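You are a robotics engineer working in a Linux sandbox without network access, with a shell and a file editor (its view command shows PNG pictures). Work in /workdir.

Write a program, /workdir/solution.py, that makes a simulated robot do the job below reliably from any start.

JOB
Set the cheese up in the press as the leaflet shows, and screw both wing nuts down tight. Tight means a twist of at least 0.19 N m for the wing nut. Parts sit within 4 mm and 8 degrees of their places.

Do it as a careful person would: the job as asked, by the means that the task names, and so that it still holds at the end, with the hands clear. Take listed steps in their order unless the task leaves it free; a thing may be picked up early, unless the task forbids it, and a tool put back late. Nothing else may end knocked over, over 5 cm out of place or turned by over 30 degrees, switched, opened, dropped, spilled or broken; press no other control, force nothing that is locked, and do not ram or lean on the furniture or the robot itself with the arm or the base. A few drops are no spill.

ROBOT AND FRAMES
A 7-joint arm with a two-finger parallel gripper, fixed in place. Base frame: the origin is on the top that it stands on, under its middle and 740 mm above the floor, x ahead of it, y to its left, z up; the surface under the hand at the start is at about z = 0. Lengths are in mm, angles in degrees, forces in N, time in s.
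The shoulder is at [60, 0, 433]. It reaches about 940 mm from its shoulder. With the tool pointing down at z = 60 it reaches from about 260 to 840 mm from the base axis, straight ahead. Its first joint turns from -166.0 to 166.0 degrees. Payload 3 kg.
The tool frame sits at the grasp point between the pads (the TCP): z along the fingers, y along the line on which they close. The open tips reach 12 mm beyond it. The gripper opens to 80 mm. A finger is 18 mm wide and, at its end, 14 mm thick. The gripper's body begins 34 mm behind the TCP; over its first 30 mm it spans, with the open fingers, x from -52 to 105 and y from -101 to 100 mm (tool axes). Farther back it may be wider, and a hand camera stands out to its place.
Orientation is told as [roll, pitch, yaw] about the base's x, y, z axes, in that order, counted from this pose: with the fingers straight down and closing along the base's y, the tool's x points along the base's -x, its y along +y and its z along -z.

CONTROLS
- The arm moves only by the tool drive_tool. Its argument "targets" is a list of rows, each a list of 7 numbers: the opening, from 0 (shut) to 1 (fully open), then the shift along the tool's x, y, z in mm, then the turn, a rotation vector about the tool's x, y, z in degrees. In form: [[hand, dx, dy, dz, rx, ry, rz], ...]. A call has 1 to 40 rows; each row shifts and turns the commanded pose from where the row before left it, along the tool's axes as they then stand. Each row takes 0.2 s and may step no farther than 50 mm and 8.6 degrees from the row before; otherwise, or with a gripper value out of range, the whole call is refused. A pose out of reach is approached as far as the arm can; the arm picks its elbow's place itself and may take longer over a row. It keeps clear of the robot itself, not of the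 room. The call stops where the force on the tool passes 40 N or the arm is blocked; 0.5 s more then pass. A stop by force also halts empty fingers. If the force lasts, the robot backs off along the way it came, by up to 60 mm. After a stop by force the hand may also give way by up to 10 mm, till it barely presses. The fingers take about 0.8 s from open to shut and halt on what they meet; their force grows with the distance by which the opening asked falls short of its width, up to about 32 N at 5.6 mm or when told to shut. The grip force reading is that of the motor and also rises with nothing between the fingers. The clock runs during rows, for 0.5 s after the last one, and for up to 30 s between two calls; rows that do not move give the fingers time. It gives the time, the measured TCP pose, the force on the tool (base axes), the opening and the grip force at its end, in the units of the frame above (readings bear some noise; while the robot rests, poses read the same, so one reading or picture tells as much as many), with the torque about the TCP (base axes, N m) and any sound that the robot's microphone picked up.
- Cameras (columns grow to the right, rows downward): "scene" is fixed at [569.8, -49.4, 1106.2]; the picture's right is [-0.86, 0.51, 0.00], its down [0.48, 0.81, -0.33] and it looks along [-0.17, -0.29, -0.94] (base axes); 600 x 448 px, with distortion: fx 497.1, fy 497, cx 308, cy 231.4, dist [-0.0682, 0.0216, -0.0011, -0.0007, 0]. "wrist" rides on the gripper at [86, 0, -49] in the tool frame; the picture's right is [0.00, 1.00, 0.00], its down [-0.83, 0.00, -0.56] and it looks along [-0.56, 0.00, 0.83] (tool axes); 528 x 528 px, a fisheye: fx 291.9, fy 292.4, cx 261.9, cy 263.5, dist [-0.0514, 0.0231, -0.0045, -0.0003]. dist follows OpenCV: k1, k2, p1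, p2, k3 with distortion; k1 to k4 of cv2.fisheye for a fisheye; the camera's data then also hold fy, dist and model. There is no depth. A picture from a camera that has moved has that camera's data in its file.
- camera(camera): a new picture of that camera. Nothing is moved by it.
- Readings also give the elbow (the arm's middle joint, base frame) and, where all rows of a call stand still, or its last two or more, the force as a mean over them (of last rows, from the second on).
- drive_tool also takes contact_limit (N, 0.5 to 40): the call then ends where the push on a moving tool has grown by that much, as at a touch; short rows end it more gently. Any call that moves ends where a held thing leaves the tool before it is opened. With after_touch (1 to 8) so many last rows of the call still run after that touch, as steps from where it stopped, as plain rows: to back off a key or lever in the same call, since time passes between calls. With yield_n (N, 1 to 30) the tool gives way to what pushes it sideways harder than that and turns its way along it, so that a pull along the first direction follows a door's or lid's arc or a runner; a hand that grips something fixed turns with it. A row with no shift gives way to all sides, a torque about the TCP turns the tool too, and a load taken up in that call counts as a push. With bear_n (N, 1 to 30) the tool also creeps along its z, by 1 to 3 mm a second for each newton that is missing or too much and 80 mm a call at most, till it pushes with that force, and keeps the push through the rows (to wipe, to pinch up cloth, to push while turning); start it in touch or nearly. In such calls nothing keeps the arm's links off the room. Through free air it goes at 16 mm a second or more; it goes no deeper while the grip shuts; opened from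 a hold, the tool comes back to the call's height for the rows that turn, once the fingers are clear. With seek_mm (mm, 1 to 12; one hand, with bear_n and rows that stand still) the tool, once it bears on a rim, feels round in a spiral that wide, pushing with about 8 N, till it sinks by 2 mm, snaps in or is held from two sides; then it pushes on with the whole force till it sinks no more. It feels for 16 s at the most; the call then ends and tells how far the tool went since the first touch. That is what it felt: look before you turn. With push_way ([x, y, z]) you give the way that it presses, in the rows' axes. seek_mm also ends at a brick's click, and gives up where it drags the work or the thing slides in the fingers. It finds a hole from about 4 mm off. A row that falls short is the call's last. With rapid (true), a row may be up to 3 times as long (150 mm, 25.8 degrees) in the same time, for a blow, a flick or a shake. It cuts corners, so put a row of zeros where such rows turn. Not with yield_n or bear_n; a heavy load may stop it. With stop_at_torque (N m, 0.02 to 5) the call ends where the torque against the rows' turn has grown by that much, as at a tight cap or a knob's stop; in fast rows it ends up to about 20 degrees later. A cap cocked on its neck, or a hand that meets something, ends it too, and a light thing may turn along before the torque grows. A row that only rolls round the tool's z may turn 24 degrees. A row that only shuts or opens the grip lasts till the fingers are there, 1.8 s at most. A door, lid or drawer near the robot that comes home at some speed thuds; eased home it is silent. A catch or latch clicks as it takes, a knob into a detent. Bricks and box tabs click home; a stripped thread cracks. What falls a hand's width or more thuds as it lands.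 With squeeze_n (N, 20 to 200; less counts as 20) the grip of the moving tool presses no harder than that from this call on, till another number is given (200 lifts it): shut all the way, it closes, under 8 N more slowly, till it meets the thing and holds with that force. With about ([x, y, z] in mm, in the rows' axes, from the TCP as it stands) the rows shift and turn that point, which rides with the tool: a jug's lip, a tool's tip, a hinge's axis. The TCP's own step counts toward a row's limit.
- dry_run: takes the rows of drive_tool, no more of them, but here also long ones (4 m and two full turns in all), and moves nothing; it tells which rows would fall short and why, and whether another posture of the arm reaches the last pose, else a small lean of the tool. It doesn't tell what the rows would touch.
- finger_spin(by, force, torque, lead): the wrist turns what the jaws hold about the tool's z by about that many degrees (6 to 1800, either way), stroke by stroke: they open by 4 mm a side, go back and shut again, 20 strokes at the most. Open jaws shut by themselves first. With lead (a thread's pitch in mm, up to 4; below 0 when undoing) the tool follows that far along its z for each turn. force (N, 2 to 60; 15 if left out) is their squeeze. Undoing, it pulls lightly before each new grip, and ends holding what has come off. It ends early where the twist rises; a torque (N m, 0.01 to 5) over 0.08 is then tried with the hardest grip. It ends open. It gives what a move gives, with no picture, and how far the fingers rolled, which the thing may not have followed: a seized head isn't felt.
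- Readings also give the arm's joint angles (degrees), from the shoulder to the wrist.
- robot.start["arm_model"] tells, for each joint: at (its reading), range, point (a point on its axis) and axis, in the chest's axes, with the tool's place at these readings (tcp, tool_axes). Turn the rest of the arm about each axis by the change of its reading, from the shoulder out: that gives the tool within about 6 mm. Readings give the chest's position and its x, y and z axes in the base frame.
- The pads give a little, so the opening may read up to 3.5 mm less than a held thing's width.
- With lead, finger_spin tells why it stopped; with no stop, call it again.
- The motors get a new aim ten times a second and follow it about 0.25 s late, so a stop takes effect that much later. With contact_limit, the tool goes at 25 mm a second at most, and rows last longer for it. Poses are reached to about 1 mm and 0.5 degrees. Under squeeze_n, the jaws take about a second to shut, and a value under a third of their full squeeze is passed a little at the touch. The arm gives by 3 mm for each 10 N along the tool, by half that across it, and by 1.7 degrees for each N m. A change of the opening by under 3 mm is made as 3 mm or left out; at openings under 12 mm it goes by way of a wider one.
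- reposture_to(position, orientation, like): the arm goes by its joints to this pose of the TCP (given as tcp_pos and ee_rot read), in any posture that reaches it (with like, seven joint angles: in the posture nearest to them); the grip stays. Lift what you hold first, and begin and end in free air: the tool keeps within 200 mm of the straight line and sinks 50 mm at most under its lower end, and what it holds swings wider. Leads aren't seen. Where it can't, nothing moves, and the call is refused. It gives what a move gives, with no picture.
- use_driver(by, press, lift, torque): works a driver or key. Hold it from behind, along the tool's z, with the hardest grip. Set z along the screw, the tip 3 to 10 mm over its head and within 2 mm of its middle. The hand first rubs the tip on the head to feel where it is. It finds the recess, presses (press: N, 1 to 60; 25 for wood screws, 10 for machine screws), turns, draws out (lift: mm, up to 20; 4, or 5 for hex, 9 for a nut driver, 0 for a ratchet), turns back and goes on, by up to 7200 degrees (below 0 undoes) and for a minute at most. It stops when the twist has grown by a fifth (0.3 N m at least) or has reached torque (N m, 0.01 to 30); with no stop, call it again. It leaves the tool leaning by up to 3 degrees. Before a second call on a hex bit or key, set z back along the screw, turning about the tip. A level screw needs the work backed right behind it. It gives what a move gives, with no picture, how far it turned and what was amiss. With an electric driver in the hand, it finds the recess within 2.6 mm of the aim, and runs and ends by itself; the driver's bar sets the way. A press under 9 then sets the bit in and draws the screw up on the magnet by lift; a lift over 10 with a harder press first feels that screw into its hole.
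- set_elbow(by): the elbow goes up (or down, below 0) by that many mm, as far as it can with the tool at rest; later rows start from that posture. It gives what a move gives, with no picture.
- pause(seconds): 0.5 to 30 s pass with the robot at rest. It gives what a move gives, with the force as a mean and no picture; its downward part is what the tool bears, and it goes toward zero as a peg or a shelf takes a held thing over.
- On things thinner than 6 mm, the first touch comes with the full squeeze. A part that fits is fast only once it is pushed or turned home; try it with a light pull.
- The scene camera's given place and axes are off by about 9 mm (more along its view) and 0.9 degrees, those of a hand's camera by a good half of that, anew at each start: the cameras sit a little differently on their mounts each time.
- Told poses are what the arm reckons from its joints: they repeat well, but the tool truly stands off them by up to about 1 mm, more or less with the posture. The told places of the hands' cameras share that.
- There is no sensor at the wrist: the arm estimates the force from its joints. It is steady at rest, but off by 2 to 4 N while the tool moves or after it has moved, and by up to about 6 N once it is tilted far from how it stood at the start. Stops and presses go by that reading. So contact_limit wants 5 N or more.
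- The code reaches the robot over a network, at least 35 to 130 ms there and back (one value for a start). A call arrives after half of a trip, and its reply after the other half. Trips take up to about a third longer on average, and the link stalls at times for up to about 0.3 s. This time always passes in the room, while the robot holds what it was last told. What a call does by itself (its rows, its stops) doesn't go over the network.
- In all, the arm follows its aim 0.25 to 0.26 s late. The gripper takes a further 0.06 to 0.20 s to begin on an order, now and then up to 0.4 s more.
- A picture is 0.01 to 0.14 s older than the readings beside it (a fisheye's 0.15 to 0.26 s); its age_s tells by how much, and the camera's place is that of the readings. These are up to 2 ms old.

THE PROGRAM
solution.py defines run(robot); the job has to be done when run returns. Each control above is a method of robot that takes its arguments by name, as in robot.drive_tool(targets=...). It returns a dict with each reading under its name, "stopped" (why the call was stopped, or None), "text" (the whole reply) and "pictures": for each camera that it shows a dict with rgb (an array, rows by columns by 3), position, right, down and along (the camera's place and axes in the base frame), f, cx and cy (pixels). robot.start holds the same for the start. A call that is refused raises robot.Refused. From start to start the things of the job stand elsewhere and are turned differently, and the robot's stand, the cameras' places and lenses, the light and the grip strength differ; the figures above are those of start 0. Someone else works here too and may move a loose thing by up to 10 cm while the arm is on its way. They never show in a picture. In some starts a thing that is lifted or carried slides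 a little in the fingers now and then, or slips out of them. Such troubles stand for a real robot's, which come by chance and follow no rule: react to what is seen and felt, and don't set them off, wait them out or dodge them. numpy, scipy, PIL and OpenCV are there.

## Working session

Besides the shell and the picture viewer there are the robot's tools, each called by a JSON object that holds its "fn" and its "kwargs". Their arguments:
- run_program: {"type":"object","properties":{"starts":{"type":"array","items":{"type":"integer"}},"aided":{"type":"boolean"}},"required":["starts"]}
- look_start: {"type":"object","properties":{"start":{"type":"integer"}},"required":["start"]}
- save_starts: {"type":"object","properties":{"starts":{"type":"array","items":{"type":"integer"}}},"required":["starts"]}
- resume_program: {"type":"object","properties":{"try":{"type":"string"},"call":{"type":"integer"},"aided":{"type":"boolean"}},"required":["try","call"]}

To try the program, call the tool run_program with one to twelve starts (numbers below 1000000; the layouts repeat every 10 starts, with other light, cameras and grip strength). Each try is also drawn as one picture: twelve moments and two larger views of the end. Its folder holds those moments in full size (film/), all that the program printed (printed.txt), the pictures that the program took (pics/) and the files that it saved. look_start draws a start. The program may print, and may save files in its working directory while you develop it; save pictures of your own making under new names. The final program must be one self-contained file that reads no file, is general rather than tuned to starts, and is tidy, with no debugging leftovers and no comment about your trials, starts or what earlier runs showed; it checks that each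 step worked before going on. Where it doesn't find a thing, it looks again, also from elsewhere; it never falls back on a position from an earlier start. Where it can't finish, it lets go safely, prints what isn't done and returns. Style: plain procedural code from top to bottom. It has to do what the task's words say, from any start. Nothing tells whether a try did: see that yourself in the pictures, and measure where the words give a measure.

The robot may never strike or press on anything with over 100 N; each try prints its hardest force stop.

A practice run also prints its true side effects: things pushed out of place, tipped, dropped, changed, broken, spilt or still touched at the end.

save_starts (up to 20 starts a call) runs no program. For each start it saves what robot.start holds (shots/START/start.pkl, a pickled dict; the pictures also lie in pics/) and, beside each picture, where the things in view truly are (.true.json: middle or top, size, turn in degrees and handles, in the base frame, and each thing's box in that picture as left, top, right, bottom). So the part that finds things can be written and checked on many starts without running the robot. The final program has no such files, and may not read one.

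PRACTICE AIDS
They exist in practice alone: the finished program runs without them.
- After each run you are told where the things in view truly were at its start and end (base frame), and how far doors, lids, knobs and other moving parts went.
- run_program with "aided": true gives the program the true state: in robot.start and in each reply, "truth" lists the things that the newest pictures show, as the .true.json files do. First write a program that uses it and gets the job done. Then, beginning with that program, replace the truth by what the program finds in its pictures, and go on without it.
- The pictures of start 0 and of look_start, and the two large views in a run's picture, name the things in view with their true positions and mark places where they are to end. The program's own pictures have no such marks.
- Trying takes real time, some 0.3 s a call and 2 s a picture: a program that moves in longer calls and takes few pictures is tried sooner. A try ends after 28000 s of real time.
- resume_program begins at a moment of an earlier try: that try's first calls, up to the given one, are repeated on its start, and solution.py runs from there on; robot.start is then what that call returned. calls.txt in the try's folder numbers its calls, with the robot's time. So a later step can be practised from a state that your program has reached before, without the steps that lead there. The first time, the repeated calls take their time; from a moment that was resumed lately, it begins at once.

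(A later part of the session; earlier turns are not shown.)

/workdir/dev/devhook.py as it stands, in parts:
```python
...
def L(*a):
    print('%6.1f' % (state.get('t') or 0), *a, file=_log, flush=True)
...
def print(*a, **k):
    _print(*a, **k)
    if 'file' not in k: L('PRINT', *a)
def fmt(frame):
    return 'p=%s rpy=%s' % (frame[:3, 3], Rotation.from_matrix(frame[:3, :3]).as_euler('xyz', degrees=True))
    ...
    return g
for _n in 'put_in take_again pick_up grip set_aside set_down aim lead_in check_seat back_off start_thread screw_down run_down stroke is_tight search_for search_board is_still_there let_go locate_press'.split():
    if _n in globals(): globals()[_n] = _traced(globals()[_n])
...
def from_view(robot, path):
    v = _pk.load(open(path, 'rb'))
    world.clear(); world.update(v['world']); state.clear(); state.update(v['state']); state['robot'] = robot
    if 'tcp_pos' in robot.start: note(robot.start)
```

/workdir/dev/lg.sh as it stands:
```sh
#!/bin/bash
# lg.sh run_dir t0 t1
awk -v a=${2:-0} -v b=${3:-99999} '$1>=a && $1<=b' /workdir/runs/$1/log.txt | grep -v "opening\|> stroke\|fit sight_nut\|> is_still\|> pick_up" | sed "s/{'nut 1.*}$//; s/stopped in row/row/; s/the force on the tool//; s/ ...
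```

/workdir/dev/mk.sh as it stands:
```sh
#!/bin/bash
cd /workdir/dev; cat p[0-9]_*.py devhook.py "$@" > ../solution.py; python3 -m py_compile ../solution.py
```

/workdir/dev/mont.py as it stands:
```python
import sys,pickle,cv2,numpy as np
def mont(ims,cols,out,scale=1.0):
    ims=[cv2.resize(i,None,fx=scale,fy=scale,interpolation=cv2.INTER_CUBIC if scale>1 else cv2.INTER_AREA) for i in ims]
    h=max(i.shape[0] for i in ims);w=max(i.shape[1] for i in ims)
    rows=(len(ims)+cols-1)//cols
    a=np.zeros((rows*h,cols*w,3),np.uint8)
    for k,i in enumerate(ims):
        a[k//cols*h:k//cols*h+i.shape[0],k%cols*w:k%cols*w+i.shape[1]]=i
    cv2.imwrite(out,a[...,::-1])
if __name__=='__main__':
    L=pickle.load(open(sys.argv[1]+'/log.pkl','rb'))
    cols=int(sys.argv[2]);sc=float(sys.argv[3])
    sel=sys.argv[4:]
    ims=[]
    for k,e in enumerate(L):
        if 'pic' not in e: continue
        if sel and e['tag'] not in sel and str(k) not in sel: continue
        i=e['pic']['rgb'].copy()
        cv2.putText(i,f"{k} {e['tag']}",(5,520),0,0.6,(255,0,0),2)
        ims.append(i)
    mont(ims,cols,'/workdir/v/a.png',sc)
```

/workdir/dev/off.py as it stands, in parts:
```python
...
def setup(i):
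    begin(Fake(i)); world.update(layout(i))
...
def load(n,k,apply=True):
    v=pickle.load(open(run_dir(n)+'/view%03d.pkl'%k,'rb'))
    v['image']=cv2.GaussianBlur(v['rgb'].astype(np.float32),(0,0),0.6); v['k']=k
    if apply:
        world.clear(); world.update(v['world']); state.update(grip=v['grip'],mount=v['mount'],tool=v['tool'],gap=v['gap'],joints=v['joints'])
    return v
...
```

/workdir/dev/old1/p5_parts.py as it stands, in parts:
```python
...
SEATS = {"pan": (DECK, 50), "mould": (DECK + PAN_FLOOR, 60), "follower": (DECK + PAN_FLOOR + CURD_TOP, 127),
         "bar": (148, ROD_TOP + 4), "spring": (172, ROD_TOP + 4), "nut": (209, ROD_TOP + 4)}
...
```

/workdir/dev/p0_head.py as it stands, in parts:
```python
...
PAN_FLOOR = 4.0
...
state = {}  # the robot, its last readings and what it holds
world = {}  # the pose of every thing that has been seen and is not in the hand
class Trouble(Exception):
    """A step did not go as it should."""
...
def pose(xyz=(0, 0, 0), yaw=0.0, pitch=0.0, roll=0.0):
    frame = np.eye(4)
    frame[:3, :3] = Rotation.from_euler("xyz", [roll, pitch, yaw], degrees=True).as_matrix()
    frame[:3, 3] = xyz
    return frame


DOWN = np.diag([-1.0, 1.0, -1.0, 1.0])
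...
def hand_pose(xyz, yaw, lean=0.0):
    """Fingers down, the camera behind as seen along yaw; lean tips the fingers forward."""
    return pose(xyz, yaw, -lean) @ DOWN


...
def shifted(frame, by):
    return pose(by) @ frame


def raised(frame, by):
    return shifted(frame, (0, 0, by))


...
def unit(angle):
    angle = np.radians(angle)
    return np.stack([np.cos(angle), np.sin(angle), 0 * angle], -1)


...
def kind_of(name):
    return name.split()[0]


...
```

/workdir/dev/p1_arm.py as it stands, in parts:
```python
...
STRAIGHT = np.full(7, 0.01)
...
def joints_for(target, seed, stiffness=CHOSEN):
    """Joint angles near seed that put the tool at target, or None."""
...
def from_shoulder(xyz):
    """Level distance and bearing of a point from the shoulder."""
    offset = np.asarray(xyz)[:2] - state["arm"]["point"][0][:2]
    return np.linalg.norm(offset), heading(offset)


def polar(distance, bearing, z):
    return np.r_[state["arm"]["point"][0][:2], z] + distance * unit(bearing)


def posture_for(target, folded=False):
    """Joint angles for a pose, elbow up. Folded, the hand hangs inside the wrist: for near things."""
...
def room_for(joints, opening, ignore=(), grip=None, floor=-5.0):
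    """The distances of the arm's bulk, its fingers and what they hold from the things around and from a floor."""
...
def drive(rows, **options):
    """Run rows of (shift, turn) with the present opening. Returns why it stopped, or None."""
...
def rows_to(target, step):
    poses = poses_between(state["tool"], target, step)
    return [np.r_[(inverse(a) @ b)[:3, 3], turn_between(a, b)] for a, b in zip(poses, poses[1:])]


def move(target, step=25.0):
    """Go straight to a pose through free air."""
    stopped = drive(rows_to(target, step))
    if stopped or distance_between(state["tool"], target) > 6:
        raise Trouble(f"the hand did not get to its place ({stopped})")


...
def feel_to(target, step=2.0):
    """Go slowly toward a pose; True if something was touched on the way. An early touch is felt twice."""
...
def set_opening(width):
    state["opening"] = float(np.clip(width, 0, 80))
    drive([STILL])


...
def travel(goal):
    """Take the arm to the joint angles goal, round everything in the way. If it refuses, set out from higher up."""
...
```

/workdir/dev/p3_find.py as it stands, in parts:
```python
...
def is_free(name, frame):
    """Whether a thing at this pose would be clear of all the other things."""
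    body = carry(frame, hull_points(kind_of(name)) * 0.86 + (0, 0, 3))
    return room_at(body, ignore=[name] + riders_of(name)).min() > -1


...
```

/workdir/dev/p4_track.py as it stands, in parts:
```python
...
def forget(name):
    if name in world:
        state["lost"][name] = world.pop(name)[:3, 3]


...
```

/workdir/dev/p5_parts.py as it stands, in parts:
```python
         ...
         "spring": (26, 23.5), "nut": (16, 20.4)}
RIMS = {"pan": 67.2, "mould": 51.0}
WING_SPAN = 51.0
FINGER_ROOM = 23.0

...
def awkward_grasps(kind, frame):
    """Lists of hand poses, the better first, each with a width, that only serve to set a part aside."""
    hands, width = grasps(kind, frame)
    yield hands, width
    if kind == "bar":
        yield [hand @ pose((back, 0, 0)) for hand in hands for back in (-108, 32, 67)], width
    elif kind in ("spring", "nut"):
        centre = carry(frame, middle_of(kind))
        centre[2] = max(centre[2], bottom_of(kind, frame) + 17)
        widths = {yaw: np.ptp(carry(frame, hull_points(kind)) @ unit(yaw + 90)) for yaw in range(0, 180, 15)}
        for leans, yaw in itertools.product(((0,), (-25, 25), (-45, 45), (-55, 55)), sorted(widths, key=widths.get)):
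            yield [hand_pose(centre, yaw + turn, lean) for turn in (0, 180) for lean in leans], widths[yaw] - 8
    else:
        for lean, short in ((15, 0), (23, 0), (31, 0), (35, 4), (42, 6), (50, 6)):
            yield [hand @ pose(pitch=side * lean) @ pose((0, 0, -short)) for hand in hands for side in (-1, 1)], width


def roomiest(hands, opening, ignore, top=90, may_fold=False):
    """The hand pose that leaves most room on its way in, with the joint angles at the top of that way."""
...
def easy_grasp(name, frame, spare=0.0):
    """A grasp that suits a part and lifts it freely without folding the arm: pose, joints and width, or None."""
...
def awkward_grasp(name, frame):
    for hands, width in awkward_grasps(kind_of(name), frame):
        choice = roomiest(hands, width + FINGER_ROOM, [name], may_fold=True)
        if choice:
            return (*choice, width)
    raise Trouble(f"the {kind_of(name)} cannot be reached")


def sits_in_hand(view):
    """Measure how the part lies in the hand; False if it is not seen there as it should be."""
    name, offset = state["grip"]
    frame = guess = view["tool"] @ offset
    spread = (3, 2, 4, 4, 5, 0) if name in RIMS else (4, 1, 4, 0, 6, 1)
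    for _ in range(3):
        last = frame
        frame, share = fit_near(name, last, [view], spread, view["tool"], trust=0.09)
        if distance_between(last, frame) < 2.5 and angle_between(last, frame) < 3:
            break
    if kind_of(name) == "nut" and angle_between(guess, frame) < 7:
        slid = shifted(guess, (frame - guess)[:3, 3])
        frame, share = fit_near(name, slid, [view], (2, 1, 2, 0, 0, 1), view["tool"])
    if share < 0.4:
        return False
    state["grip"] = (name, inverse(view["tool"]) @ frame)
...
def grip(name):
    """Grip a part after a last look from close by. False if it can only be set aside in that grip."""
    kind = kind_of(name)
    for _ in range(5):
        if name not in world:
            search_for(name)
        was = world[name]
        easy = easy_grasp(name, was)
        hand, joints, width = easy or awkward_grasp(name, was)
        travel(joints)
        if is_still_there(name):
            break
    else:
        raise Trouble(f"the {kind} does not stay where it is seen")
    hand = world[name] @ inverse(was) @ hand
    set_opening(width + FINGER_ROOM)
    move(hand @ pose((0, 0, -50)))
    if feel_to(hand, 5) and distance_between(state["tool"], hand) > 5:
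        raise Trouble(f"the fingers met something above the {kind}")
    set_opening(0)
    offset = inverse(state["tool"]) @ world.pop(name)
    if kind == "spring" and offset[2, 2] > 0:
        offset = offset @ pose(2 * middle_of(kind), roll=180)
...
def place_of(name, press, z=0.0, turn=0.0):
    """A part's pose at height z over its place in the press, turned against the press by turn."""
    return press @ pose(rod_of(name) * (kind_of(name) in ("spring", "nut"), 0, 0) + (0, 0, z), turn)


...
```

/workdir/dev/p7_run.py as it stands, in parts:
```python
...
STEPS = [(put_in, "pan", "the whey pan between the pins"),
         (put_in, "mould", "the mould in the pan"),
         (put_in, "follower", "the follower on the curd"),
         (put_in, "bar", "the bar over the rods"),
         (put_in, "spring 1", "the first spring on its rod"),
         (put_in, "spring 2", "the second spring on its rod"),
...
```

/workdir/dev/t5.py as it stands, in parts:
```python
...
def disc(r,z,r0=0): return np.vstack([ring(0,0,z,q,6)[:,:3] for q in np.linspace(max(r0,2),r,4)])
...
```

```bash
cd /workdir/dev; python3 - <<'E'
s=open('p5_parts.py').read()
s=s.replace('''        if choice:
            return (*choice, width)
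    raise Trouble(f"the {kind_of(name)} cannot be reached")
''','''        if choice:
            return (*choice, width)
    return None


def draw_nearer(name):
    """Draw a follower that stands too far out to be gripped toward the robot, with the fingertips on its disc."""
    distance, bearing = from_shoulder(world[name][:3, 3])
    hand = hand_pose(polar(distance - 42, bearing, 29), bearing + 180, -42)
    choice = name == "follower" and roomiest([hand], 0, [name])
    if not choice:
        raise Trouble(f"the {kind_of(name)} cannot be reached")
    set_opening(0)
    travel(choice[1])
    move(raised(hand, 14), 10)
    if feel_to(raised(hand, -6), 1.0):
        drive(rows_to(shifted(state["tool"], -60 * unit(bearing)), 3), bear_n=6, push_way=(-hand[2, :3]).tolist())
    move(raised(state["tool"], 70), 10)
    forget(name)
''')
s=s.replace('''        easy = easy_grasp(name, was)
        hand, joints, width = easy or awkward_grasp(name, was)
        travel(joints)
''','''        easy = easy_grasp(name, was)
        choice = easy or awkward_grasp(name, was)
        if not choice:
            draw_nearer(name)
            continue
        hand, joints, width = choice
        travel(joints)
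''')
open('p5_parts.py','w').write(s)
E
cat > t38.py <<'E'
from off import *
for i in (4,2,7):
    setup(i)
    W=dict(world)
    for n in ('follower','pan','mould'):
        d0,b=from_shoulder(W[n][:3,3])
        out=[]
        for d in range(int(d0)//10*10,int(d0)+111,10 if n!='follower' else 5):
            world.clear(); world.update(W)
            for o in ('pan','mould'):
                if n=='follower' or (n=='mould' and o=='pan'): world[o]=place_of(o,world['press'],SEATS[o][0])
            f=world[n]=pose(polar(d,b,0))
            r='E' if easy_grasp(n,f) else 'A' if awkward_grasp(n,f) else '-'
            if r=='-' and n=='follower':
                hand = hand_pose(polar(d - 42, b, 29), b + 180, -42)
                if roomiest([hand],0,[n]): r='D'
            out.append(f'{d}{r}')
        print(i,n,*out)
E
python3 t38.py
```

```text
4 follower 840A 845A 850A 855A 860A 865A 870D 875D 880D 885D 890D 895- 900- 905- 910- 915- 920- 925- 930- 935- 940- 945- 950- 955-
4 pan 790E 800E 810E 820E 830E 840E 850A 860A 870- 880A 890- 900-
4 mould 650E 660E 670E 680E 690E 700E 710E 720E 730E 740E 750E 760E
2 follower 850A 855A 860A 865A 870D 875D 880D 885D 890D 895- 900- 905- 910- 915- 920- 925- 930- 935- 940- 945- 950- 955- 960- 965-
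2 pan 730E 740E 750E 760E 770E 780E 790E 800E 810E 820E 830E 840E
2 mould 660E 670E 680E 690E 700E 710E 720E 730E 740E 750E 760E 770E
7 follower 850A 855A 860A 865A 870D 875D 880D 885D 890D 895- 900- 905- 910- 915- 920- 925- 930- 935- 940- 945- 950- 955- 960-
7 pan 750E 760E 770E 780E 790E 800E 810E 820E 830E 840E 850A 860A
7 mould 630E 640E 650E 660E 670E 680E 690E 700E 710E 720E 730E 740E
```

```bash
cd /workdir/dev; grep -n "def draw_nearer" -A18 p5_parts.py; grep -n "def grip" -A24 p5_parts.py; ./mk.sh empty.py; cat empty.py; ls ../runs | tail -3
```

```text
90:def draw_nearer(name):
91-    """Draw a follower that stands too far out to be gripped toward the robot, with the fingertips on its disc."""
92-    distance, bearing = from_shoulder(world[name][:3, 3])
93-    hand = hand_pose(polar(distance - 42, bearing, 29), bearing + 180, -42)
94-    choice = name == "follower" and roomiest([hand], 0, [name])
95-    if not choice:
96-        raise Trouble(f"the {kind_of(name)} cannot be reached")
97-    set_opening(0)
98-    travel(choice[1])
99-    move(raised(hand, 14), 10)
100-    if feel_to(raised(hand, -6), 1.0):
101-        drive(rows_to(shifted(state["tool"], -60 * unit(bearing)), 3), bear_n=6, push_way=(-hand[2, :3]).tolist())
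102-    move(raised(state["tool"], 70), 10)
103-    forget(name)
104-
105-
106-def sits_in_hand(view):
107-    """Measure how the part lies in the hand; False if it is not seen there as it should be."""
108-    name, offset = state["grip"]
125:def grip(name):
126-    """Grip a part after a last look from close by. False if it can only be set aside in that grip."""
127-    kind = kind_of(name)
128-    for _ in range(5):
129-        if name not in world:
130-            search_for(name)
131-        was = world[name]
132-        easy = easy_grasp(name, was)
133-        choice = easy or awkward_grasp(name, was)
134-        if not choice:
135-            draw_nearer(name)
136-            continue
137-        hand, joints, width = choice
138-        travel(joints)
139-        if is_still_there(name):
140-            break
141-    else:
142-        raise Trouble(f"the {kind} does not stay where it is seen")
143-    hand = world[name] @ inverse(was) @ hand
144-    set_opening(width + FINGER_ROOM)
145-    move(hand @ pose((0, 0, -50)))
146-    if feel_to(hand, 5) and distance_between(state["tool"], hand) > 5:
147-        raise Trouble(f"the fingers met something above the {kind}")
148-    set_opening(0)
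149-    offset = inverse(state["tool"]) @ world.pop(name)

027_start92
027_start93
027_start94
```

```bash
cd /workdir/dev; python3 - <<'E'
s=open('p5_parts.py').read()
s=s.replace('''    """Draw a follower that stands too far out to be gripped toward the robot, with the fingertips on its disc."""
    distance, bearing = from_shoulder(world[name][:3, 3])
    hand = hand_pose(polar(distance - 42, bearing, 29), bearing + 180, -42)
    choice = name == "follower" and roomiest([hand], 0, [name])
''','''    """Draw a part that stands too far out to be gripped toward the robot, with the shut fingertips pressed on it."""
    distance, bearing = from_shoulder(world[name][:3, 3])
    hand = hand_pose(polar(distance - 42, bearing, FLATS.get(name, 0) + 15), bearing + 180, -42)
    choice = name in FLATS and roomiest([hand], 0, [name])
''')
s=s.replace('''RIMS = {"pan": 67.2, "mould": 51.0}
''','''RIMS = {"pan": 67.2, "mould": 51.0}
FLATS = {"pan": PAN_FLOOR, "follower": 14.0}  # the height of a wide face on which a part can be drawn along
''')
open('p5_parts.py','w').write(s)
E
cat > pandraw.py <<'E'

_survey0 = survey
def survey():
    _survey0()
    L('pan before', fmt(world['pan']))
    draw_nearer('pan')
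E
sed -i "s/let_go locate_press'/let_go locate_press draw_nearer'/" devhook.py
./mk.sh pandraw.py; awk 'length>120{print FILENAME": "FNR}' p[0-9]_*.py
```

```text
(no output)
```

{"fn": "run_program", "kwargs": {"starts": [94]}}

```text
start 94: the program ran to its end; ended at 59 s after 30 calls; force stops 0; side effects: none; picture: runs/028_start94/film.png
truly, at the start (base frame, mm): press base middle [347.0, -440.0, 110.0], turned 126.0 degrees; whey pan middle [524.0, -646.0, 10.0], turned 122.0 degrees; cheese mould middle [594.0, -377.0, 43.0], turned 127.0 degrees; wooden follower middle [700.0, -557.0, 30.0], turned 119.0 degrees; press bar middle [90.0, -274.0, 12.0], turned 145.0 degrees; press spring middle [285.0, -176.0, 28.0], turned 153.0 degrees; press spring middle [214.0, -139.0, 28.0], turned 153.0 degrees; wing nut middle [319.0, -120.0, 24.0], turned 153.0 degrees; wing nut middle [239.0, -79.0, 24.0], turned 153.0 degrees; peg board middle [263.0, -131.0, 10.0], turned 153.0 degrees
truly, at the end (base frame, mm): press base middle [347.0, -440.0, 110.0], turned 126.0 degrees; whey pan middle [524.0, -646.0, 10.0], turned 122.0 degrees; cheese mould middle [594.0, -377.0, 43.0], turned 127.0 degrees; wooden follower middle [700.0, -557.0, 30.0], turned 119.0 degrees; press bar middle [90.0, -274.0, 12.0], turned 145.0 degrees; press spring middle [285.0, -176.0, 28.0], turned 153.0 degrees; press spring middle [214.0, -139.0, 28.0], turned 153.0 degrees; wing nut middle [319.0, -120.0, 24.0], turned 153.0 degrees; wing nut middle [239.0, -79.0, 24.0], turned 153.0 degrees; peg board middle [263.0, -131.0, 10.0], turned 153.0 degrees
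Stopped: the pan cannot be reached. Not done: the whey pan between the pins; the mould in the pan; the follower on the curd; the bar over the rods; the first spring on its rod; the second spring on its rod; the first wing nut on its rod; the second wing nut on its rod; one wing nut tight; the other wing nut tight.
```

```bash
cd /workdir/dev; cat > t38.py <<'E'
from off import *
for i in (4,3,6):
    setup(i)
    W=dict(world)
    n='pan'
    d0,b=from_shoulder(W[n][:3,3])
    for d in range(int(d0)//10*10,int(d0)+111,20):
        f=world[n]=pose(polar(d,b,0))
        hand = hand_pose(polar(d - 42, b, 19), b + 180, -42)
        q=posture_for(hand)
        r=None if q is None else room_for(q,0,[n])
        print(i,d,None if q is None else (q.round(),r.min().round(1),r.argmin(),len(r)), bool(roomiest([hand],0,[n])))
E
python3 t38.py
```

```text
4 790 (array([ -54.,   74.,    0.,   85.,   -0.,  -21., -180.]), np.float64(-28.8), np.int64(31), 40) False
4 810 (array([ -54.,   76.,    0.,   79.,   -0.,  -17., -180.]), np.float64(-28.6), np.int64(32), 40) False
4 830 (array([ -54.,   79.,    0.,   72.,   -0.,  -13., -180.]), np.float64(-27.8), np.int64(33), 40) False
4 850 (array([ -54.,   83.,    0.,   64.,   -0.,   -9., -180.]), np.float64(-25.8), np.int64(33), 40) False
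4 870 (array([ -54.,   88.,    0.,   53.,    0.,   -3., -180.]), np.float64(-31.8), np.int64(0), 40) False
4 890 None False
3 760 (array([ -48.,   71.,   -0.,   93.,    0.,  -25., -180.]), np.float64(1.9), np.int64(31), 40) False
3 780 (array([ -48.,   73.,   -0.,   87.,    0.,  -22., -180.]), np.float64(1.9), np.int64(32), 40) False
3 800 (array([ -48.,   75.,   -0.,   82.,    0.,  -19., -180.]), np.float64(-16.3), np.int64(1), 40) False
3 820 (array([ -48.,   78.,   -0.,   75.,    0.,  -15., -180.]), np.float64(-36.3), np.int64(1), 40) False
3 840 (array([ -48.,   81.,   -0.,   68.,    0.,  -11., -180.]), np.float64(-55.6), np.int64(1), 40) False
3 860 (array([ -48.,   85.,   -0.,   59.,    0.,   -6., -180.]), np.float64(-37.7), np.int64(1), 40) False
6 770 (array([ -11.,   72.,   -0.,   90.,    0.,  -24., -180.]), np.float64(-39.5), np.int64(31), 40) False
6 790 (array([ -11.,   74.,   -0.,   85.,    0.,  -20., -180.]), np.float64(-43.4), np.int64(32), 40) False
6 810 (array([ -11.,   76.,   -0.,   78.,    0.,  -17., -180.]), np.float64(-43.8), np.int64(33), 40) False
6 830 (array([ -11.,   79.,   -0.,   72.,    0.,  -13., -180.]), np.float64(-38.8), np.int64(0), 40) False
6 850 (array([ -11.,   83.,   -0.,   63.,    0.,   -9., -180.]), np.float64(-44.9), np.int64(0), 40) False
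6 870 (array([ -11.,   88.,   -0.,   53.,   -0.,   -3., -180.]), np.float64(-27.7), np.int64(0), 40) False
```

```bash
cd /workdir/dev; python3 - <<'E'
s=open('p5_parts.py').read()
s=s.replace('''    """Draw a part that stands too far out to be gripped toward the robot, with the shut fingertips pressed on it."""
    distance, bearing = from_shoulder(world[name][:3, 3])
    hand = hand_pose(polar(distance - 42, bearing, FLATS.get(name, 0) + 15), bearing + 180, -42)
    choice = name in FLATS and roomiest([hand], 0, [name])
''','''    """Draw a follower that stands too far out to be gripped toward the robot, with the fingertips on its disc."""
    distance, bearing = from_shoulder(world[name][:3, 3])
    hand = hand_pose(polar(distance - 42, bearing, 29), bearing + 180, -42)
    choice = name == "follower" and roomiest([hand], 0, [name])
''')
s=s.replace('''FLATS = {"pan": PAN_FLOOR, "follower": 14.0}  # the height of a wide face on which a part can be drawn along
''','')
open('p5_parts.py','w').write(s)
E
cat > t38.py <<'E'
from off import *
import collections
rng=np.random.default_rng(1)
for n in sys.argv[1:]:
  tot=collections.Counter()
  for i in range(10):
    setup(i)
    W=dict(world)
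    if n not in W: continue
    out=[]
    for a in range(0,360,30):
        d=rng.uniform(55,100)
        world.clear(); world.update(W)
        for o in ('pan','mould'):
            if n=='follower' or (n=='mould' and o=='pan'): world[o]=place_of(o,world['press'],SEATS[o][0])
        b0=from_shoulder(W[n][:3,3])[1]
        f=shifted(W[n],d*unit(a+b0))
        if not is_free(n,f): out.append('  x '); continue
        world[n]=f; r0,b=from_shoulder(f[:3,3])
        r='E' if easy_grasp(n,f) else 'A' if awkward_grasp(n,f) else '-'
        if r=='-' and n=='follower':
            hand = hand_pose(polar(r0 - 42, b, 29), b + 180, -42)
            if roomiest([hand],0,[n]): r='D'
        out.append(f'{r0:.0f}{r}'); tot[r]+=1
    print(i,n,*out,flush=True)
  print(tot)
E
(timeout 550 python3 t38.py follower > /tmp/a.txt &  timeout 550 python3 t38.py pan > /tmp/b.txt; wait); cat /tmp/a.txt /tmp/b.txt
```

```text
0 follower 912- 920- 867D 840A 802A 771E 742E 772E 798A 836A 882D 904-
1 follower 910- 919- 876D 843A 811A 777E 776E 783E 799A 843A 881D 927-
2 follower 954- 932- 898- 858A 826A 772E 777E 804A 817A 860A 900- 940-
3 follower 871D 883D 854A 816A 776E 735E 732E 757E 772E 818A 856A 892-
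4 follower 910- 929- 894- 853A 818A 771E 785A 798A 806A 854A 899- 915-
5 follower 883D 864A 861A 821A 774E 758E 751E 745E 775E 822A 849A 883D
6 follower 886D 856A 835A 793A 752E 709E 699E 710E 752E 794A 839A 847A
7 follower 944- 902- 901- 854A 818A 792A 765E 797A 817A 853A 887D 916-
8 follower 919- 933- 898- 864A 820A 796A 765E 788A 817A 862A 902- 915-
9 follower 948- 906- 884D 851A 817A 772E 762E 796A 815A 852A 894- 915-
Counter({'A': 51, '-': 30, 'E': 28, 'D': 11})
0 pan 827E 836E 782E 756E 717E   x    x    x    x  752A 798E 819E
1 pan 819E 829E 786E 753E 721E   x    x    x    x  752E 791E 837E
2 pan 828E 807E 773E 733E 701E   x    x    x  692E 736E 775E 815E
3 pan 819E 831E 803E 764E 724E   x    x  705E 720E 766E 804E 840E
4 pan 857A 876A 842A 800E 766E 718E 732E 745E 753E 801A 847A 862A
5 pan 811E 792E 789E 749E 702E   x    x    x    x  750E 776A 811E
6 pan 865A 835E 814E 772E 731E 688E   x    x  731E 773E 818E 827E
7 pan 851A 809E 808E 761E 725E 699E   x  704E 725E 760E 794E 823E
8 pan 805E 819E 784E 751E 707E   x    x    x  704E 749E 788E 801E
9 pan   x    x  738E 705E 672E   x    x    x    x    x    x    x 
Counter({'E': 78, 'A': 10})
```

```bash
cd /workdir/dev; ./mk.sh empty.py
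```

```text
(no output)
```

{"fn": "run_program", "kwargs": {"starts": [94]}}

```text
start 94: the program ran to its end; ended at 877 s after 511 calls; force stops 0; side effects: none; picture: runs/029_start94/film.png
truly, at the start (base frame, mm): press base middle [347.0, -440.0, 110.0], turned 126.0 degrees; whey pan middle [524.0, -646.0, 10.0], turned 122.0 degrees; cheese mould middle [594.0, -377.0, 43.0], turned 127.0 degrees; wooden follower middle [700.0, -557.0, 30.0], turned 119.0 degrees; press bar middle [90.0, -274.0, 12.0], turned 145.0 degrees; press spring middle [285.0, -176.0, 28.0], turned 153.0 degrees; press spring middle [214.0, -139.0, 28.0], turned 153.0 degrees; wing nut middle [319.0, -120.0, 24.0], turned 153.0 degrees; wing nut middle [239.0, -79.0, 24.0], turned 153.0 degrees; peg board middle [263.0, -131.0, 10.0], turned 153.0 degrees
truly, at the end (base frame, mm): press base middle [346.0, -440.0, 110.0], turned 126.0 degrees; whey pan middle [345.0, -440.0, 42.0], turned 67.0 degrees; cheese mould middle [345.0, -441.0, 78.0], turned 164.0 degrees; wooden follower middle [346.0, -442.0, 118.0], turned 80.0 degrees; press bar middle [346.0, -441.0, 160.0], turned -54.0 degrees; press spring middle [286.0, -359.0, 190.0], turned 176.0 degrees; press spring middle [405.0, -520.0, 190.0], turned 100.0 degrees; wing nut middle [287.0, -359.0, 223.0], turned -73.0 degrees; wing nut middle [406.0, -520.0, 223.0], turned -72.0 degrees; leaflet middle [379.0, -849.0, 133.0], turned 128.0 degrees
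The cheese is set up in the press and both wing nuts are tight.
```

```bash
cd /workdir/dev; grep -n " 19[5-9]\.[0-9]\| 20[0-3]\.[0-9]" ../runs/027_start94/calls.txt | cut -c1-140; head -3 ../runs/027_start94/calls.txt | cut -c1-200
cat > res94.py <<'E'

def survey():
    from_view(state['robot'], '/workdir/runs/027_start94/view023.pkl')
STEPS[:] = STEPS[2:3]
E
./mk.sh res94.py
```

```text
123:123 196.2 s reposture_to
124:124 197.3 s pause
125:125 197.4 s camera
1 2.5 s drive_tool
2 3.9 s reposture_to
3 5.3 s reposture_to
```

{"fn": "resume_program", "kwargs": {"try": "027_start94", "call": 125}}

```text
start 94: the program ran to its end; ended at 1172 s after 568 calls; force stops 0; side effects: none; picture: runs/030_start94/film.png
truly, at the start (base frame, mm): press base middle [347.0, -440.0, 110.0], turned 126.0 degrees; whey pan middle [524.0, -646.0, 10.0], turned 122.0 degrees; cheese mould middle [594.0, -377.0, 43.0], turned 127.0 degrees; wooden follower middle [700.0, -557.0, 30.0], turned 119.0 degrees; press bar middle [90.0, -274.0, 12.0], turned 145.0 degrees; press spring middle [285.0, -176.0, 28.0], turned 153.0 degrees; press spring middle [214.0, -139.0, 28.0], turned 153.0 degrees; wing nut middle [319.0, -120.0, 24.0], turned 153.0 degrees; wing nut middle [239.0, -79.0, 24.0], turned 153.0 degrees; peg board middle [263.0, -131.0, 10.0], turned 153.0 degrees
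truly, at the end (base frame, mm): press base middle [334.0, -438.0, 110.0], turned 127.0 degrees; whey pan middle [332.0, -435.0, 42.0], turned 71.0 degrees; cheese mould middle [329.0, -434.0, 78.0], turned 173.0 degrees; wooden follower middle [454.0, -347.0, 30.0], turned 74.0 degrees; press bar middle [90.0, -274.0, 12.0], turned 145.0 degrees; press spring middle [285.0, -176.0, 28.0], turned 153.0 degrees; press spring middle [214.0, -139.0, 28.0], turned 153.0 degrees; wing nut middle [319.0, -120.0, 24.0], turned 153.0 degrees; wing nut middle [239.0, -79.0, 24.0], turned 153.0 degrees; peg board middle [263.0, -131.0, 10.0], turned 153.0 degrees
Mishap: the hand did not get to its place (None).
Mishap: the hand did not get to its place (None).
Mishap: the follower stopped short of its place.
Mishap: the follower stopped short of its place.
Mishap: the follower stopped short of its place.
Mishap: the follower stopped short of its place.
Mishap: the follower stopped short of its place.
Mishap: the follower stopped short of its place.
Mishap: the follower stopped short of its place.
Mishap: the follower stopped short of its place.
Mishap: the follower stopped short of its place.
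Mishap: the follower stopped short of its place.
Stopped: the follower could not be put in its place. Not done: the follower on the curd.
```

```bash
cd /workdir/dev; ./lg.sh 030_start94 190 470 210 | grep -v "circle_press\|look_round" | head -150
```

```text
 197.4 > grip follower 
 197.4 > search_for follower 
 203.2 travelled: p=[572.7, -446.4, 209.9] rot=[0.0, -0.2, -41.2] F=[0.5, -0.5, -0.4] gap=15.9 q=[-39, 38, -2, 96, 2, 45, -1] 
 207.4 travelled: p=[573.0, -447.2, 210.1] rot=[0.0, 0.0, 44.0] F=[1.0, -0.1, 1.4] gap=15.9 q=[-42, 39, 1, 96, -1, 45, -84] 
 211.6 travelled: p=[572.6, -447.1, 210.0] rot=[0.1, 0.2, 128.9] F=[0.4, 1.1, -0.1] gap=15.9 q=[-41, 38, 0, 96, 0, 45, -170] 
 212.7 find_fallen follower 180 p=[ 656.5 -638.4 0.8] rpy=[-0.1 0. -0. ] 0.83 0.82 0.83 0.82 0.82 0.82 0.27 0.23 0.29 0.52 0.42 0.47 0.37 0.38 0.38 0.19 0.18 0.22 0.82 0.83 0.83 
 212.7 > draw_nearer follower 
 224.3 travelled: p=[587.3, -563.3, 96.6] rot=[0.1, 42.0, 133.1] F=[0.0, -1.7, -0.5] gap=0.0 q=[-46, 64, -2, 89, -4, -15, -176] 
 231.3 drive feel_to 20 : p=[627.1, -608.0, 29.1] rot=[0.2, 42.2, 133.1] F=[-0.6, 0.0, 1.8] gap=0.0 q=[-48, 87, 0, 54, -6, -3, -175] row 19: touch
 236.2 drive draw_nearer 21 {'bear_n': 6, 'push_way': [-0.6691306063588582, 2.7755575615628914e-17, 0.7431448254773941]}: p=[591.0, -565.8, 15.1] rot=[-0.2, 43.0, 133.4] F=[5.7, -4.1, 9.2] gap=0.0 q=[-46, 79, -
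 238.4 PRINT Mishap: the hand did not get to its place (None).
 238.4 > back_off 
 242.6 drive back_off 7 {'contact_limit': 20}: p=[586.7, -565.3, 138.5] rot=[-0.2, 42.0, 133.1] F=[0.5, -0.3, -0.4] gap=0.0 q=[-47, 58, -2, 93, -11, -13, -169] 
 242.6 > locate_press 
 250.7 travelled: p=[391.4, -435.8, 320.0] rot=[0.0, 0.0, -56.9] F=[-0.9, 0.8, 0.7] gap=0.0 q=[-49, 8, -4, 126, 1, 46, 4] 
 254.8 travelled: p=[368.3, -474.8, 300.4] rot=[-0.1, 0.0, -142.1] F=[-0.1, -0.2, 0.0] gap=0.0 q=[-53, 13, -4, 123, 1, 45, 84] 
 261.9 travelled: p=[341.7, -396.4, 290.0] rot=[-0.3, -0.1, 32.9] F=[0.3, -0.2, -1.5] gap=0.0 q=[-59, 2, 5, 140, 0, 38, -87] 
 266.0 travelled: p=[291.4, -393.1, 290.1] rot=[0.2, 0.1, 113.0] F=[0.4, -0.4, -0.5] gap=0.0 q=[-60, -2, 0, 145, 0, 37, -172] 
 267.2 find press 160 p=[ 340.7 -440. 0. ] rpy=[ 0. 0. 126.8] 0.84 0.31 
 267.2 > search_for follower 
 273.9 travelled: p=[524.9, -496.6, 210.3] rot=[0.1, 0.0, -47.0] F=[-0.5, 0.5, 0.2] gap=0.0 q=[-46, 38, -2, 96, 2, 45, -1] 
 278.1 travelled: p=[524.2, -497.2, 209.6] rot=[0.0, -0.1, 38.2] F=[-0.2, 0.2, 0.2] gap=0.0 q=[-47, 39, 0, 96, 0, 45, -85] 
 282.4 travelled: p=[524.3, -497.0, 209.7] rot=[0.1, 0.0, 123.2] F=[-1.7, -0.9, -1.1] gap=0.0 q=[-48, 38, 1, 96, -1, 45, -170] 
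 283.5 find_fallen follower 180 p=[ 654.4 -636.5 1. ] rpy=[-0. -0.1 0. ] 0.78 0.78 0.78 0.79 0.79 0.79 0.32 0.33 0.29 0.79 0.78 0.79 0.14 0.09 0.12 0.14 0.17 0.16 0.78 0.78 0.79 
 283.5 > grip follower 
 283.5 > draw_nearer follower 
 294.6 swing off [ -46.9 63.8 -0. 89.7 0. -15.6 -180. ] [ -46.3 63.8 -2. 89.7 -6. -15.6 -173.2]
 294.6 travelled: p=[584.8, -561.5, 96.6] rot=[-0.1, 42.0, 133.0] F=[0.3, -1.0, 1.9] gap=0.0 q=[-46, 64, -2, 90, -6, -16, -173] 
 301.7 drive feel_to 20 : p=[626.5, -606.9, 29.2] rot=[0.1, 42.0, 133.1] F=[-0.2, -0.8, 0.9] gap=0.0 q=[-48, 86, 0, 54, -8, -3, -173] row 20: touch
 306.6 drive draw_nearer 21 {'bear_n': 6, 'push_way': [-0.6691306063588582, -2.7755575615628914e-17, 0.7431448254773941]}: p=[588.8, -564.2, 15.1] rot=[0.1, 42.4, 133.3] F=[2.3, -4.0, 4.5] gap=0.0 q=[-46, 78, -
 308.8 PRINT Mishap: the hand did not get to its place (None).
 308.8 > back_off 
 313.0 drive back_off 7 {'contact_limit': 20}: p=[585.5, -562.6, 139.1] rot=[-0.2, 42.0, 133.0] F=[0.3, -2.9, 2.5] gap=0.0 q=[-46, 58, -3, 94, -13, -14, -166] 
 313.0 > locate_press 
 320.7 travelled: p=[385.2, -435.4, 320.4] rot=[0.0, -0.1, -57.6] F=[1.1, -0.4, 0.8] gap=0.0 q=[-50, 7, -3, 127, 1, 46, 4] 
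 324.8 travelled: p=[362.2, -473.5, 300.0] rot=[-0.1, -0.1, -142.4] F=[0.1, 0.2, 0.7] gap=0.0 q=[-54, 12, -4, 124, 1, 44, 84] 
 331.9 travelled: p=[336.0, -395.3, 289.8] rot=[0.0, 0.1, 32.5] F=[0.3, -0.9, 1.4] gap=0.0 q=[-59, 2, 4, 140, 0, 38, -87] 
 336.1 travelled: p=[285.7, -391.5, 290.0] rot=[-0.3, 0.0, 112.6] F=[0.4, -1.6, -0.8] gap=0.0 q=[-59, -3, -1, 146, 0, 37, -173] 
 337.2 find press 160 p=[ 336.6 -439.4 0. ] rpy=[ 0. 0. 127.1] 0.82 0.32 
 337.2 > search_for follower 
 344.1 travelled: p=[524.0, -497.0, 209.7] rot=[-0.1, -0.1, -47.2] F=[-0.7, -1.8, 1.3] gap=0.0 q=[-46, 38, -2, 96, 1, 45, 0] 
 348.3 travelled: p=[524.3, -496.5, 209.7] rot=[0.0, 0.1, 38.3] F=[0.7, -1.0, 0.8] gap=0.0 q=[-47, 38, 0, 96, 0, 45, -85] 
 352.5 travelled: p=[524.2, -497.0, 210.2] rot=[0.1, 0.0, 123.4] F=[-0.1, 0.0, 0.8] gap=0.0 q=[-48, 38, 1, 96, -1, 45, -170] 
 353.7 find_fallen follower 180 p=[ 653.2 -634.9 0.9] rpy=[-0.2 -0.4 0. ] 0.77 0.78 0.77 0.78 0.78 0.41 0.35 0.36 0.42 0.78 0.78 0.78 0.13 0.09 0.12 0.14 0.14 0.17 0.19 0.22 0.15 
 353.7 > grip follower 
 353.7 > draw_nearer follower 
 364.7 swing off [ -46.9 63.6 -0. 90.3 0. -15.9 -180. ] [ -46.2 63.5 -2.2 90.2 -6.2 -15.5 -172.9]
 364.7 travelled: p=[583.7, -559.9, 96.5] rot=[0.1, 41.7, 133.2] F=[0.0, -0.9, 2.3] gap=0.0 q=[-46, 64, -2, 90, -6, -16, -173] 
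 371.6 drive feel_to 20 : p=[623.8, -605.6, 28.9] rot=[-0.1, 42.2, 133.0] F=[-0.1, 0.0, 2.2] gap=0.0 q=[-48, 86, 1, 56, -9, -4, -173] row 19: touch
 376.3 drive draw_nearer 20 {'bear_n': 6, 'push_way': [-0.6691306063588582, -2.7755575615628914e-17, 0.7431448254773942]}: p=[585.5, -562.4, 15.1] rot=[-0.2, 42.7, 133.1] F=[5.4, -3.2, 7.1] gap=0.0 q=[-46, 78, 
 378.5 > search_for follower 
 385.2 travelled: p=[524.3, -496.9, 210.2] rot=[-0.1, 0.0, -47.1] F=[1.3, 0.9, 0.1] gap=0.0 q=[-46, 38, -1, 96, 1, 45, 0] 
 389.4 travelled: p=[524.0, -497.0, 210.2] rot=[-0.1, 0.2, 37.9] F=[0.0, -0.7, -0.2] gap=0.0 q=[-47, 38, 0, 96, -1, 45, -84] 
 393.6 travelled: p=[524.4, -496.8, 209.8] rot=[0.1, -0.1, 123.0] F=[0.3, 1.2, 1.1] gap=0.0 q=[-48, 39, 1, 96, -1, 45, -169] 
 394.7 find_fallen follower 180 p=[ 650.7 -632.7 1.2] rpy=[-0.1 -0. 0. ] 0.78 0.79 0.79 0.79 0.78 0.79 0.25 0.33 0.32 0.78 0.79 0.79 0.12 0.1 0.11 0.16 0.15 0.16 0.78 0.79 0.79 
 402.8 travelled: p=[618.9, -577.7, 119.9] rot=[0.0, 41.7, 119.9] F=[1.0, -2.8, 1.6] gap=0.0 q=[-31, 67, -20, 81, -5, -5, -148] 
 404.0 look 20 is_still_there p=[ 618.7 -577.7 119.7] rpy=[ -0.1 41.7 119.9] gap 0.0
 404.0 find follower 140 p=[ 650.1 -632.5 0. ] rpy=[0. 0. 0.] 0.92 0.1 0.1 0.06 0.12 
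 409.9 drive feel_to 11 : p=[649.2, -628.7, 52.5] rot=[-0.1, 41.7, 119.9] F=[-0.1, -0.9, 0.8] gap=60.5 q=[-41, 94, -16, 35, -5, 12, -150] 
 411.9 > set_aside 
 411.9 way_aside tight 0.00 lift 18 to p=[ 619.1 -508.8 52. ] rpy=[ -0.2 41.6 119.8] q [-21, 72, -26, 87, 0, -13, -141]
 418.4 > set_down 28.500000000000043 
 420.8 drive feel_to 10 : p=[618.0, -508.8, 52.6] rot=[-0.2, 41.7, 119.8] F=[0.4, -0.1, 2.1] gap=37.0 q=[-21, 72, -27, 88, -4, -13, -137] row 9: touch
 422.1 drive feel_to 4 : p=[618.1, -508.9, 52.6] rot=[-0.2, 41.7, 119.8] F=[0.8, -1.2, 2.1] gap=37.0 q=[-21, 72, -27, 88, -4, -13, -137] row 3: touch
 425.4 > grip follower 
 429.7 travelled: p=[619.0, -512.8, 138.3] rot=[-0.2, -0.1, 44.7] F=[1.1, 0.5, 0.3] gap=52.9 q=[-43, 61, 0, 67, 0, 52, -87] 
 430.9 look 21 is_still_there p=[ 619. -512.7 138.1] rpy=[-0.2 -0.1 44.8] gap 52.9
 430.9 find follower 140 p=[ 619.7 -512.7 0. ] rpy=[0. 0. 0.] 0.86 0.07 0.17 0.08 
 436.2 drive feel_to 11 : p=[619.3, -512.7, 47.6] rot=[0.0, -0.1, 44.9] F=[0.0, -0.1, 0.1] gap=59.9 q=[-43, 74, 0, 57, 0, 49, -87] 
 438.6 look 22 grip p=[ 619.2 -512.6 47.1] rpy=[-0.1 -0.1 44.9] gap 37.0
 438.6 fit_near sits_in_hand follower p=[ 619. -511.6 0.6] rpy=[-0. -0.7 44.9] 0.77 change p=[0.3 1.2 0.6] rpy=[-0. -0.7 0. ] 
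 442.4 > aim follower 
 448.6 travelled: p=[336.7, -440.3, 200.2] rot=[-0.1, 0.7, -8.0] F=[0.8, -0.2, 0.7] gap=37.0 q=[-56, 18, -2, 133, 0, 29, -50] 
 450.6 look 23 sight_way_in p=[ 336.8 -440.2 186. ] rpy=[-0.1 0.7 -7.9] gap 37.0
 450.6 fit_near sits_in_hand follower p=[ 336.3 -439.3 139.3] rpy=[ 0. -0. -7.9] 0.86 change p=[-0.5 -0. -0.1] rpy=[-0. -0.1 0. ] 
 450.6 fit check_press press p=[ 332.8 -438.2 0. ] rpy=[ 0. 0. -52.5] 0.81 change p=[-3.3 -2.3 0. ] rpy=[0. 0. 0.4] 
 453.1 > lead_in follower 
 454.6 drive feel_to 15 : p=[337.0, -441.8, 168.4] rot=[-0.1, 0.2, -8.0] F=[0.3, 0.3, 0.1] gap=37.0 q=[-56, 23, -2, 132, 1, 24, -50] row 4: touch
 455.7 drive feel_to 13 : p=[337.3, -441.7, 168.5] rot=[-0.2, 0.4, -7.8] F=[0.6, -0.7, 1.6] gap=37.0 q=[-56, 23, -2, 132, 0, 24, -50] row 3: touch
 455.7 PRINT Mishap: the follower stopped short of its place.
 455.7 > back_off 
 458.2 drive back_off 2 {'contact_limit': 20}: p=[337.0, -441.6, 185.5] rot=[-0.3, 0.5, -7.8] F=[0.4, -0.7, -0.1] gap=37.0 q=[-56, 21, -2, 133, 0, 26, -50] 
 458.2 > set_aside 
 458.2 way_aside tight 0.03 lift 18 to p=[ 457.1 -351.8 46.2] rpy=[-0.1 0.7 -7.8] q [-42, 43, 0, 124, -3, 14, -31]
 464.5 > set_down 167.09720122073736 
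```

View /workdir/runs/030_start94/film.png

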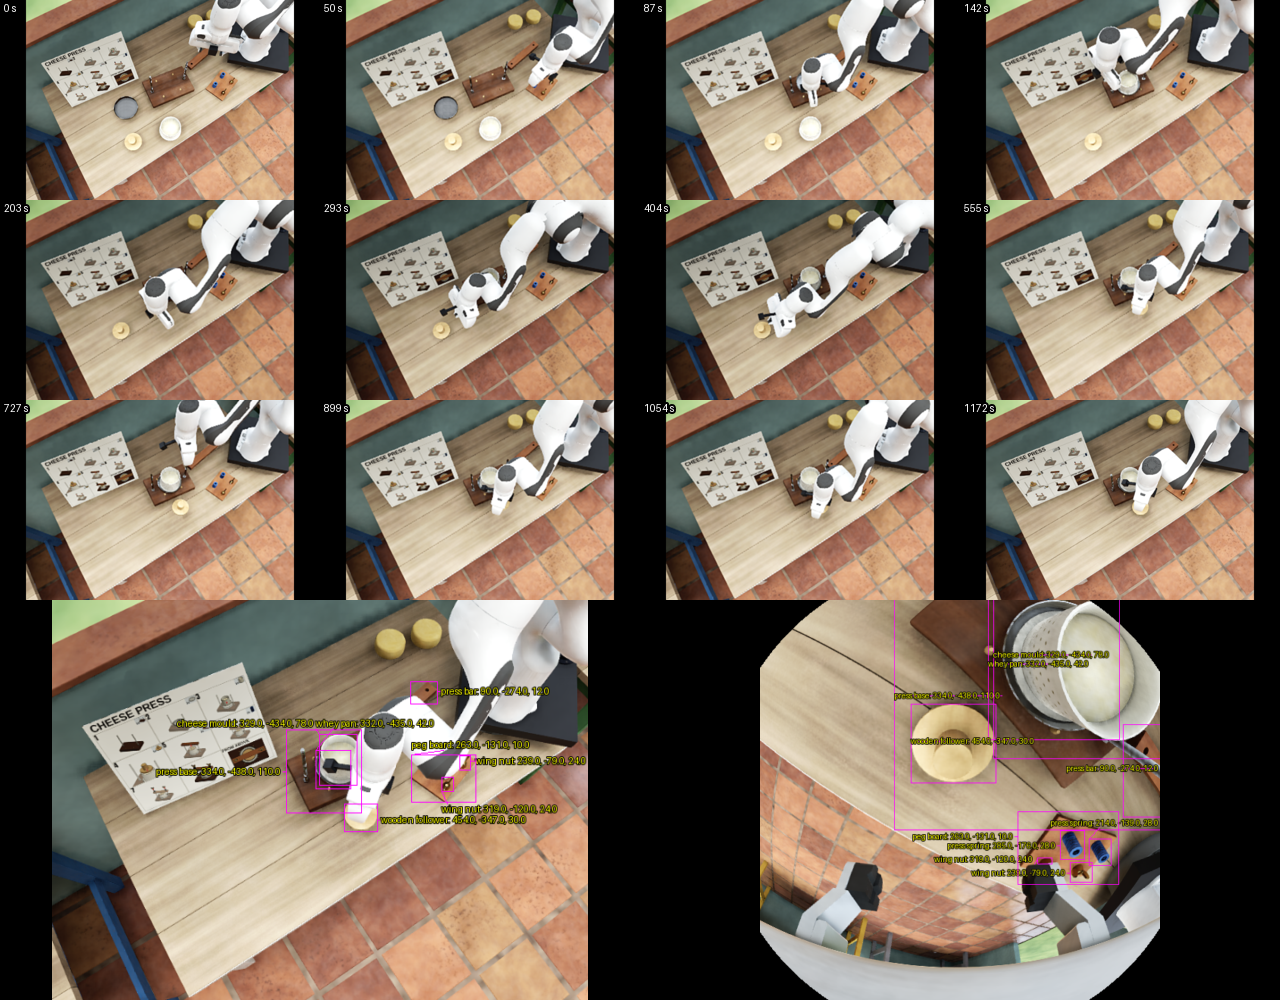

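```bash
cd /workdir/dev; cat > t40.py <<'E'
from off import *
d='/workdir/runs/027_start94'
v=load(d,23); state['arm']=v['state']['arm']; state['chest']=v['state']['chest']
for p,q in (((627.1,-608,29.1),[-48,87,0,54,-6,-3,-175]),((591,-565.8,15.1),[-46,79,-2,75,-9,-12,-172])):
    h=hand_pose(p,133.1,-42); j=joints_for(h,np.array(q,float),STRAIGHT); r=room_for(j,0,['follower']); print(j.round(),r.min(),r.argmin())
E
python3 t40.py
python3 - <<'E'
s=open('p5_parts.py').read()
a=s.index('def draw_nearer'); b=s.index('def sits_in_hand')
s=s[:a]+s[b:]
s=s.replace('''            return (*choice, width)
    return None
''','''            return (*choice, width)
    raise Trouble(f"the {kind_of(name)} cannot be reached")
''')
s=s.replace('''        choice = easy or awkward_grasp(name, was)
        if not choice:
            draw_nearer(name)
            continue
        hand, joints, width = choice
''','''        hand, joints, width = easy or awkward_grasp(name, was)
''')
s=s.replace('''        for lean, short in ((15, 0), (23, 0), (31, 0), (35, 4), (42, 6), (50, 6)):
            yield [hand @ pose(pitch=side * lean) @ pose((0, 0, -short)) for hand in hands for side in (-1, 1)], width
''','''        for lean, short, low in FAR_GRASPS:
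            yield [hand @ pose(pitch=side * lean) @ pose((-side * low, 0, -short))
                   for hand in hands for side in (-1, 1)], width
''')
s=s.replace('''WING_SPAN = 51.0
''','''# For far parts the hand leans, and stays back and low so that only the ends of the pads grip: (lean, back, low).
FAR_GRASPS = [(15, 0, 0), (23, 0, 0), (31, 0, 0), (35, 4, 0), (42, 6, 0), (50, 6, 0),
              (42, 11, 4), (42, 16, 8), (42, 20, 11)]
WING_SPAN = 51.0
''')
open('p5_parts.py','w').write(s)
E
cat > t41.py <<'E'
from off import *
setup(4)
for o in ('pan','mould'): world[o]=place_of(o,world['press'],SEATS[o][0])
for d in range(850,900,4):
    f=world['follower']=pose(polar(d,-46.9,0))
    try:
        h,q,w=awkward_grasp('follower',f); r,b=from_shoulder(h[:3,3])
        print(d,'%.1f z %.1f'%(r-d,h[2,3]),fmt(h@DOWN),q.round())
    except Trouble: print(d,'-')
E
python3 t41.py
```

```text
[ -48.   87.    1.   54.   -6.   -3. -175.] 22.87056647407089 34
[ -46.   78.   -3.   75.   -7.  -15. -171.] -6.674872120427423 0
850 -0.0 z 48.0 p=[ 640.78 -620.64   48.  ] rpy=[ -0. -31. -45.] [-48.  62.   2.  79.   1.   7.  -4.]
854 -2.2 z 51.3 p=[ 642.37 -621.57   51.28] rpy=[  0.  35. 120.] [ -36.   63.  -13.   81.   -6.    3. -153.]
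858 -2.2 z 51.3 p=[ 645.1  -624.49   51.28] rpy=[  0.  35. 120.] [ -36.   64.  -13.   80.   -6.    4. -152.]
862 -3.9 z 52.5 p=[ 646.97 -625.92   52.46] rpy=[  0.  42. 120.] [ -31.   66.  -20.   83.   -6.   -6. -146.]
866 -4.0 z 52.5 p=[ 648.88 -629.48   52.46] rpy=[ -0. -42. -45.] [-49.  65.   4.  83.   3.  -9.  -8.]
870 -10.1 z 53.5 p=[ 649.28 -626.29   53.5 ] rpy=[  0.  42. 120.] [ -31.   66.  -20.   82.   -7.   -6. -146.]
874 -16.2 z 54.5 p=[ 648.86 -623.74   54.54] rpy=[  0.  42. 120.] [ -30.   66.  -21.   83.   -6.   -6. -146.]
878 -16.2 z 54.5 p=[ 651.59 -626.66   54.54] rpy=[  0.  42. 120.] [ -31.   66.  -20.   82.   -7.   -6. -145.]
882 -21.0 z 55.5 p=[ 651.87 -625.33   55.5 ] rpy=[  0.  42. 120.] [ -30.   66.  -21.   82.   -7.   -6. -145.]
886 -
890 -
894 -
898 -
```

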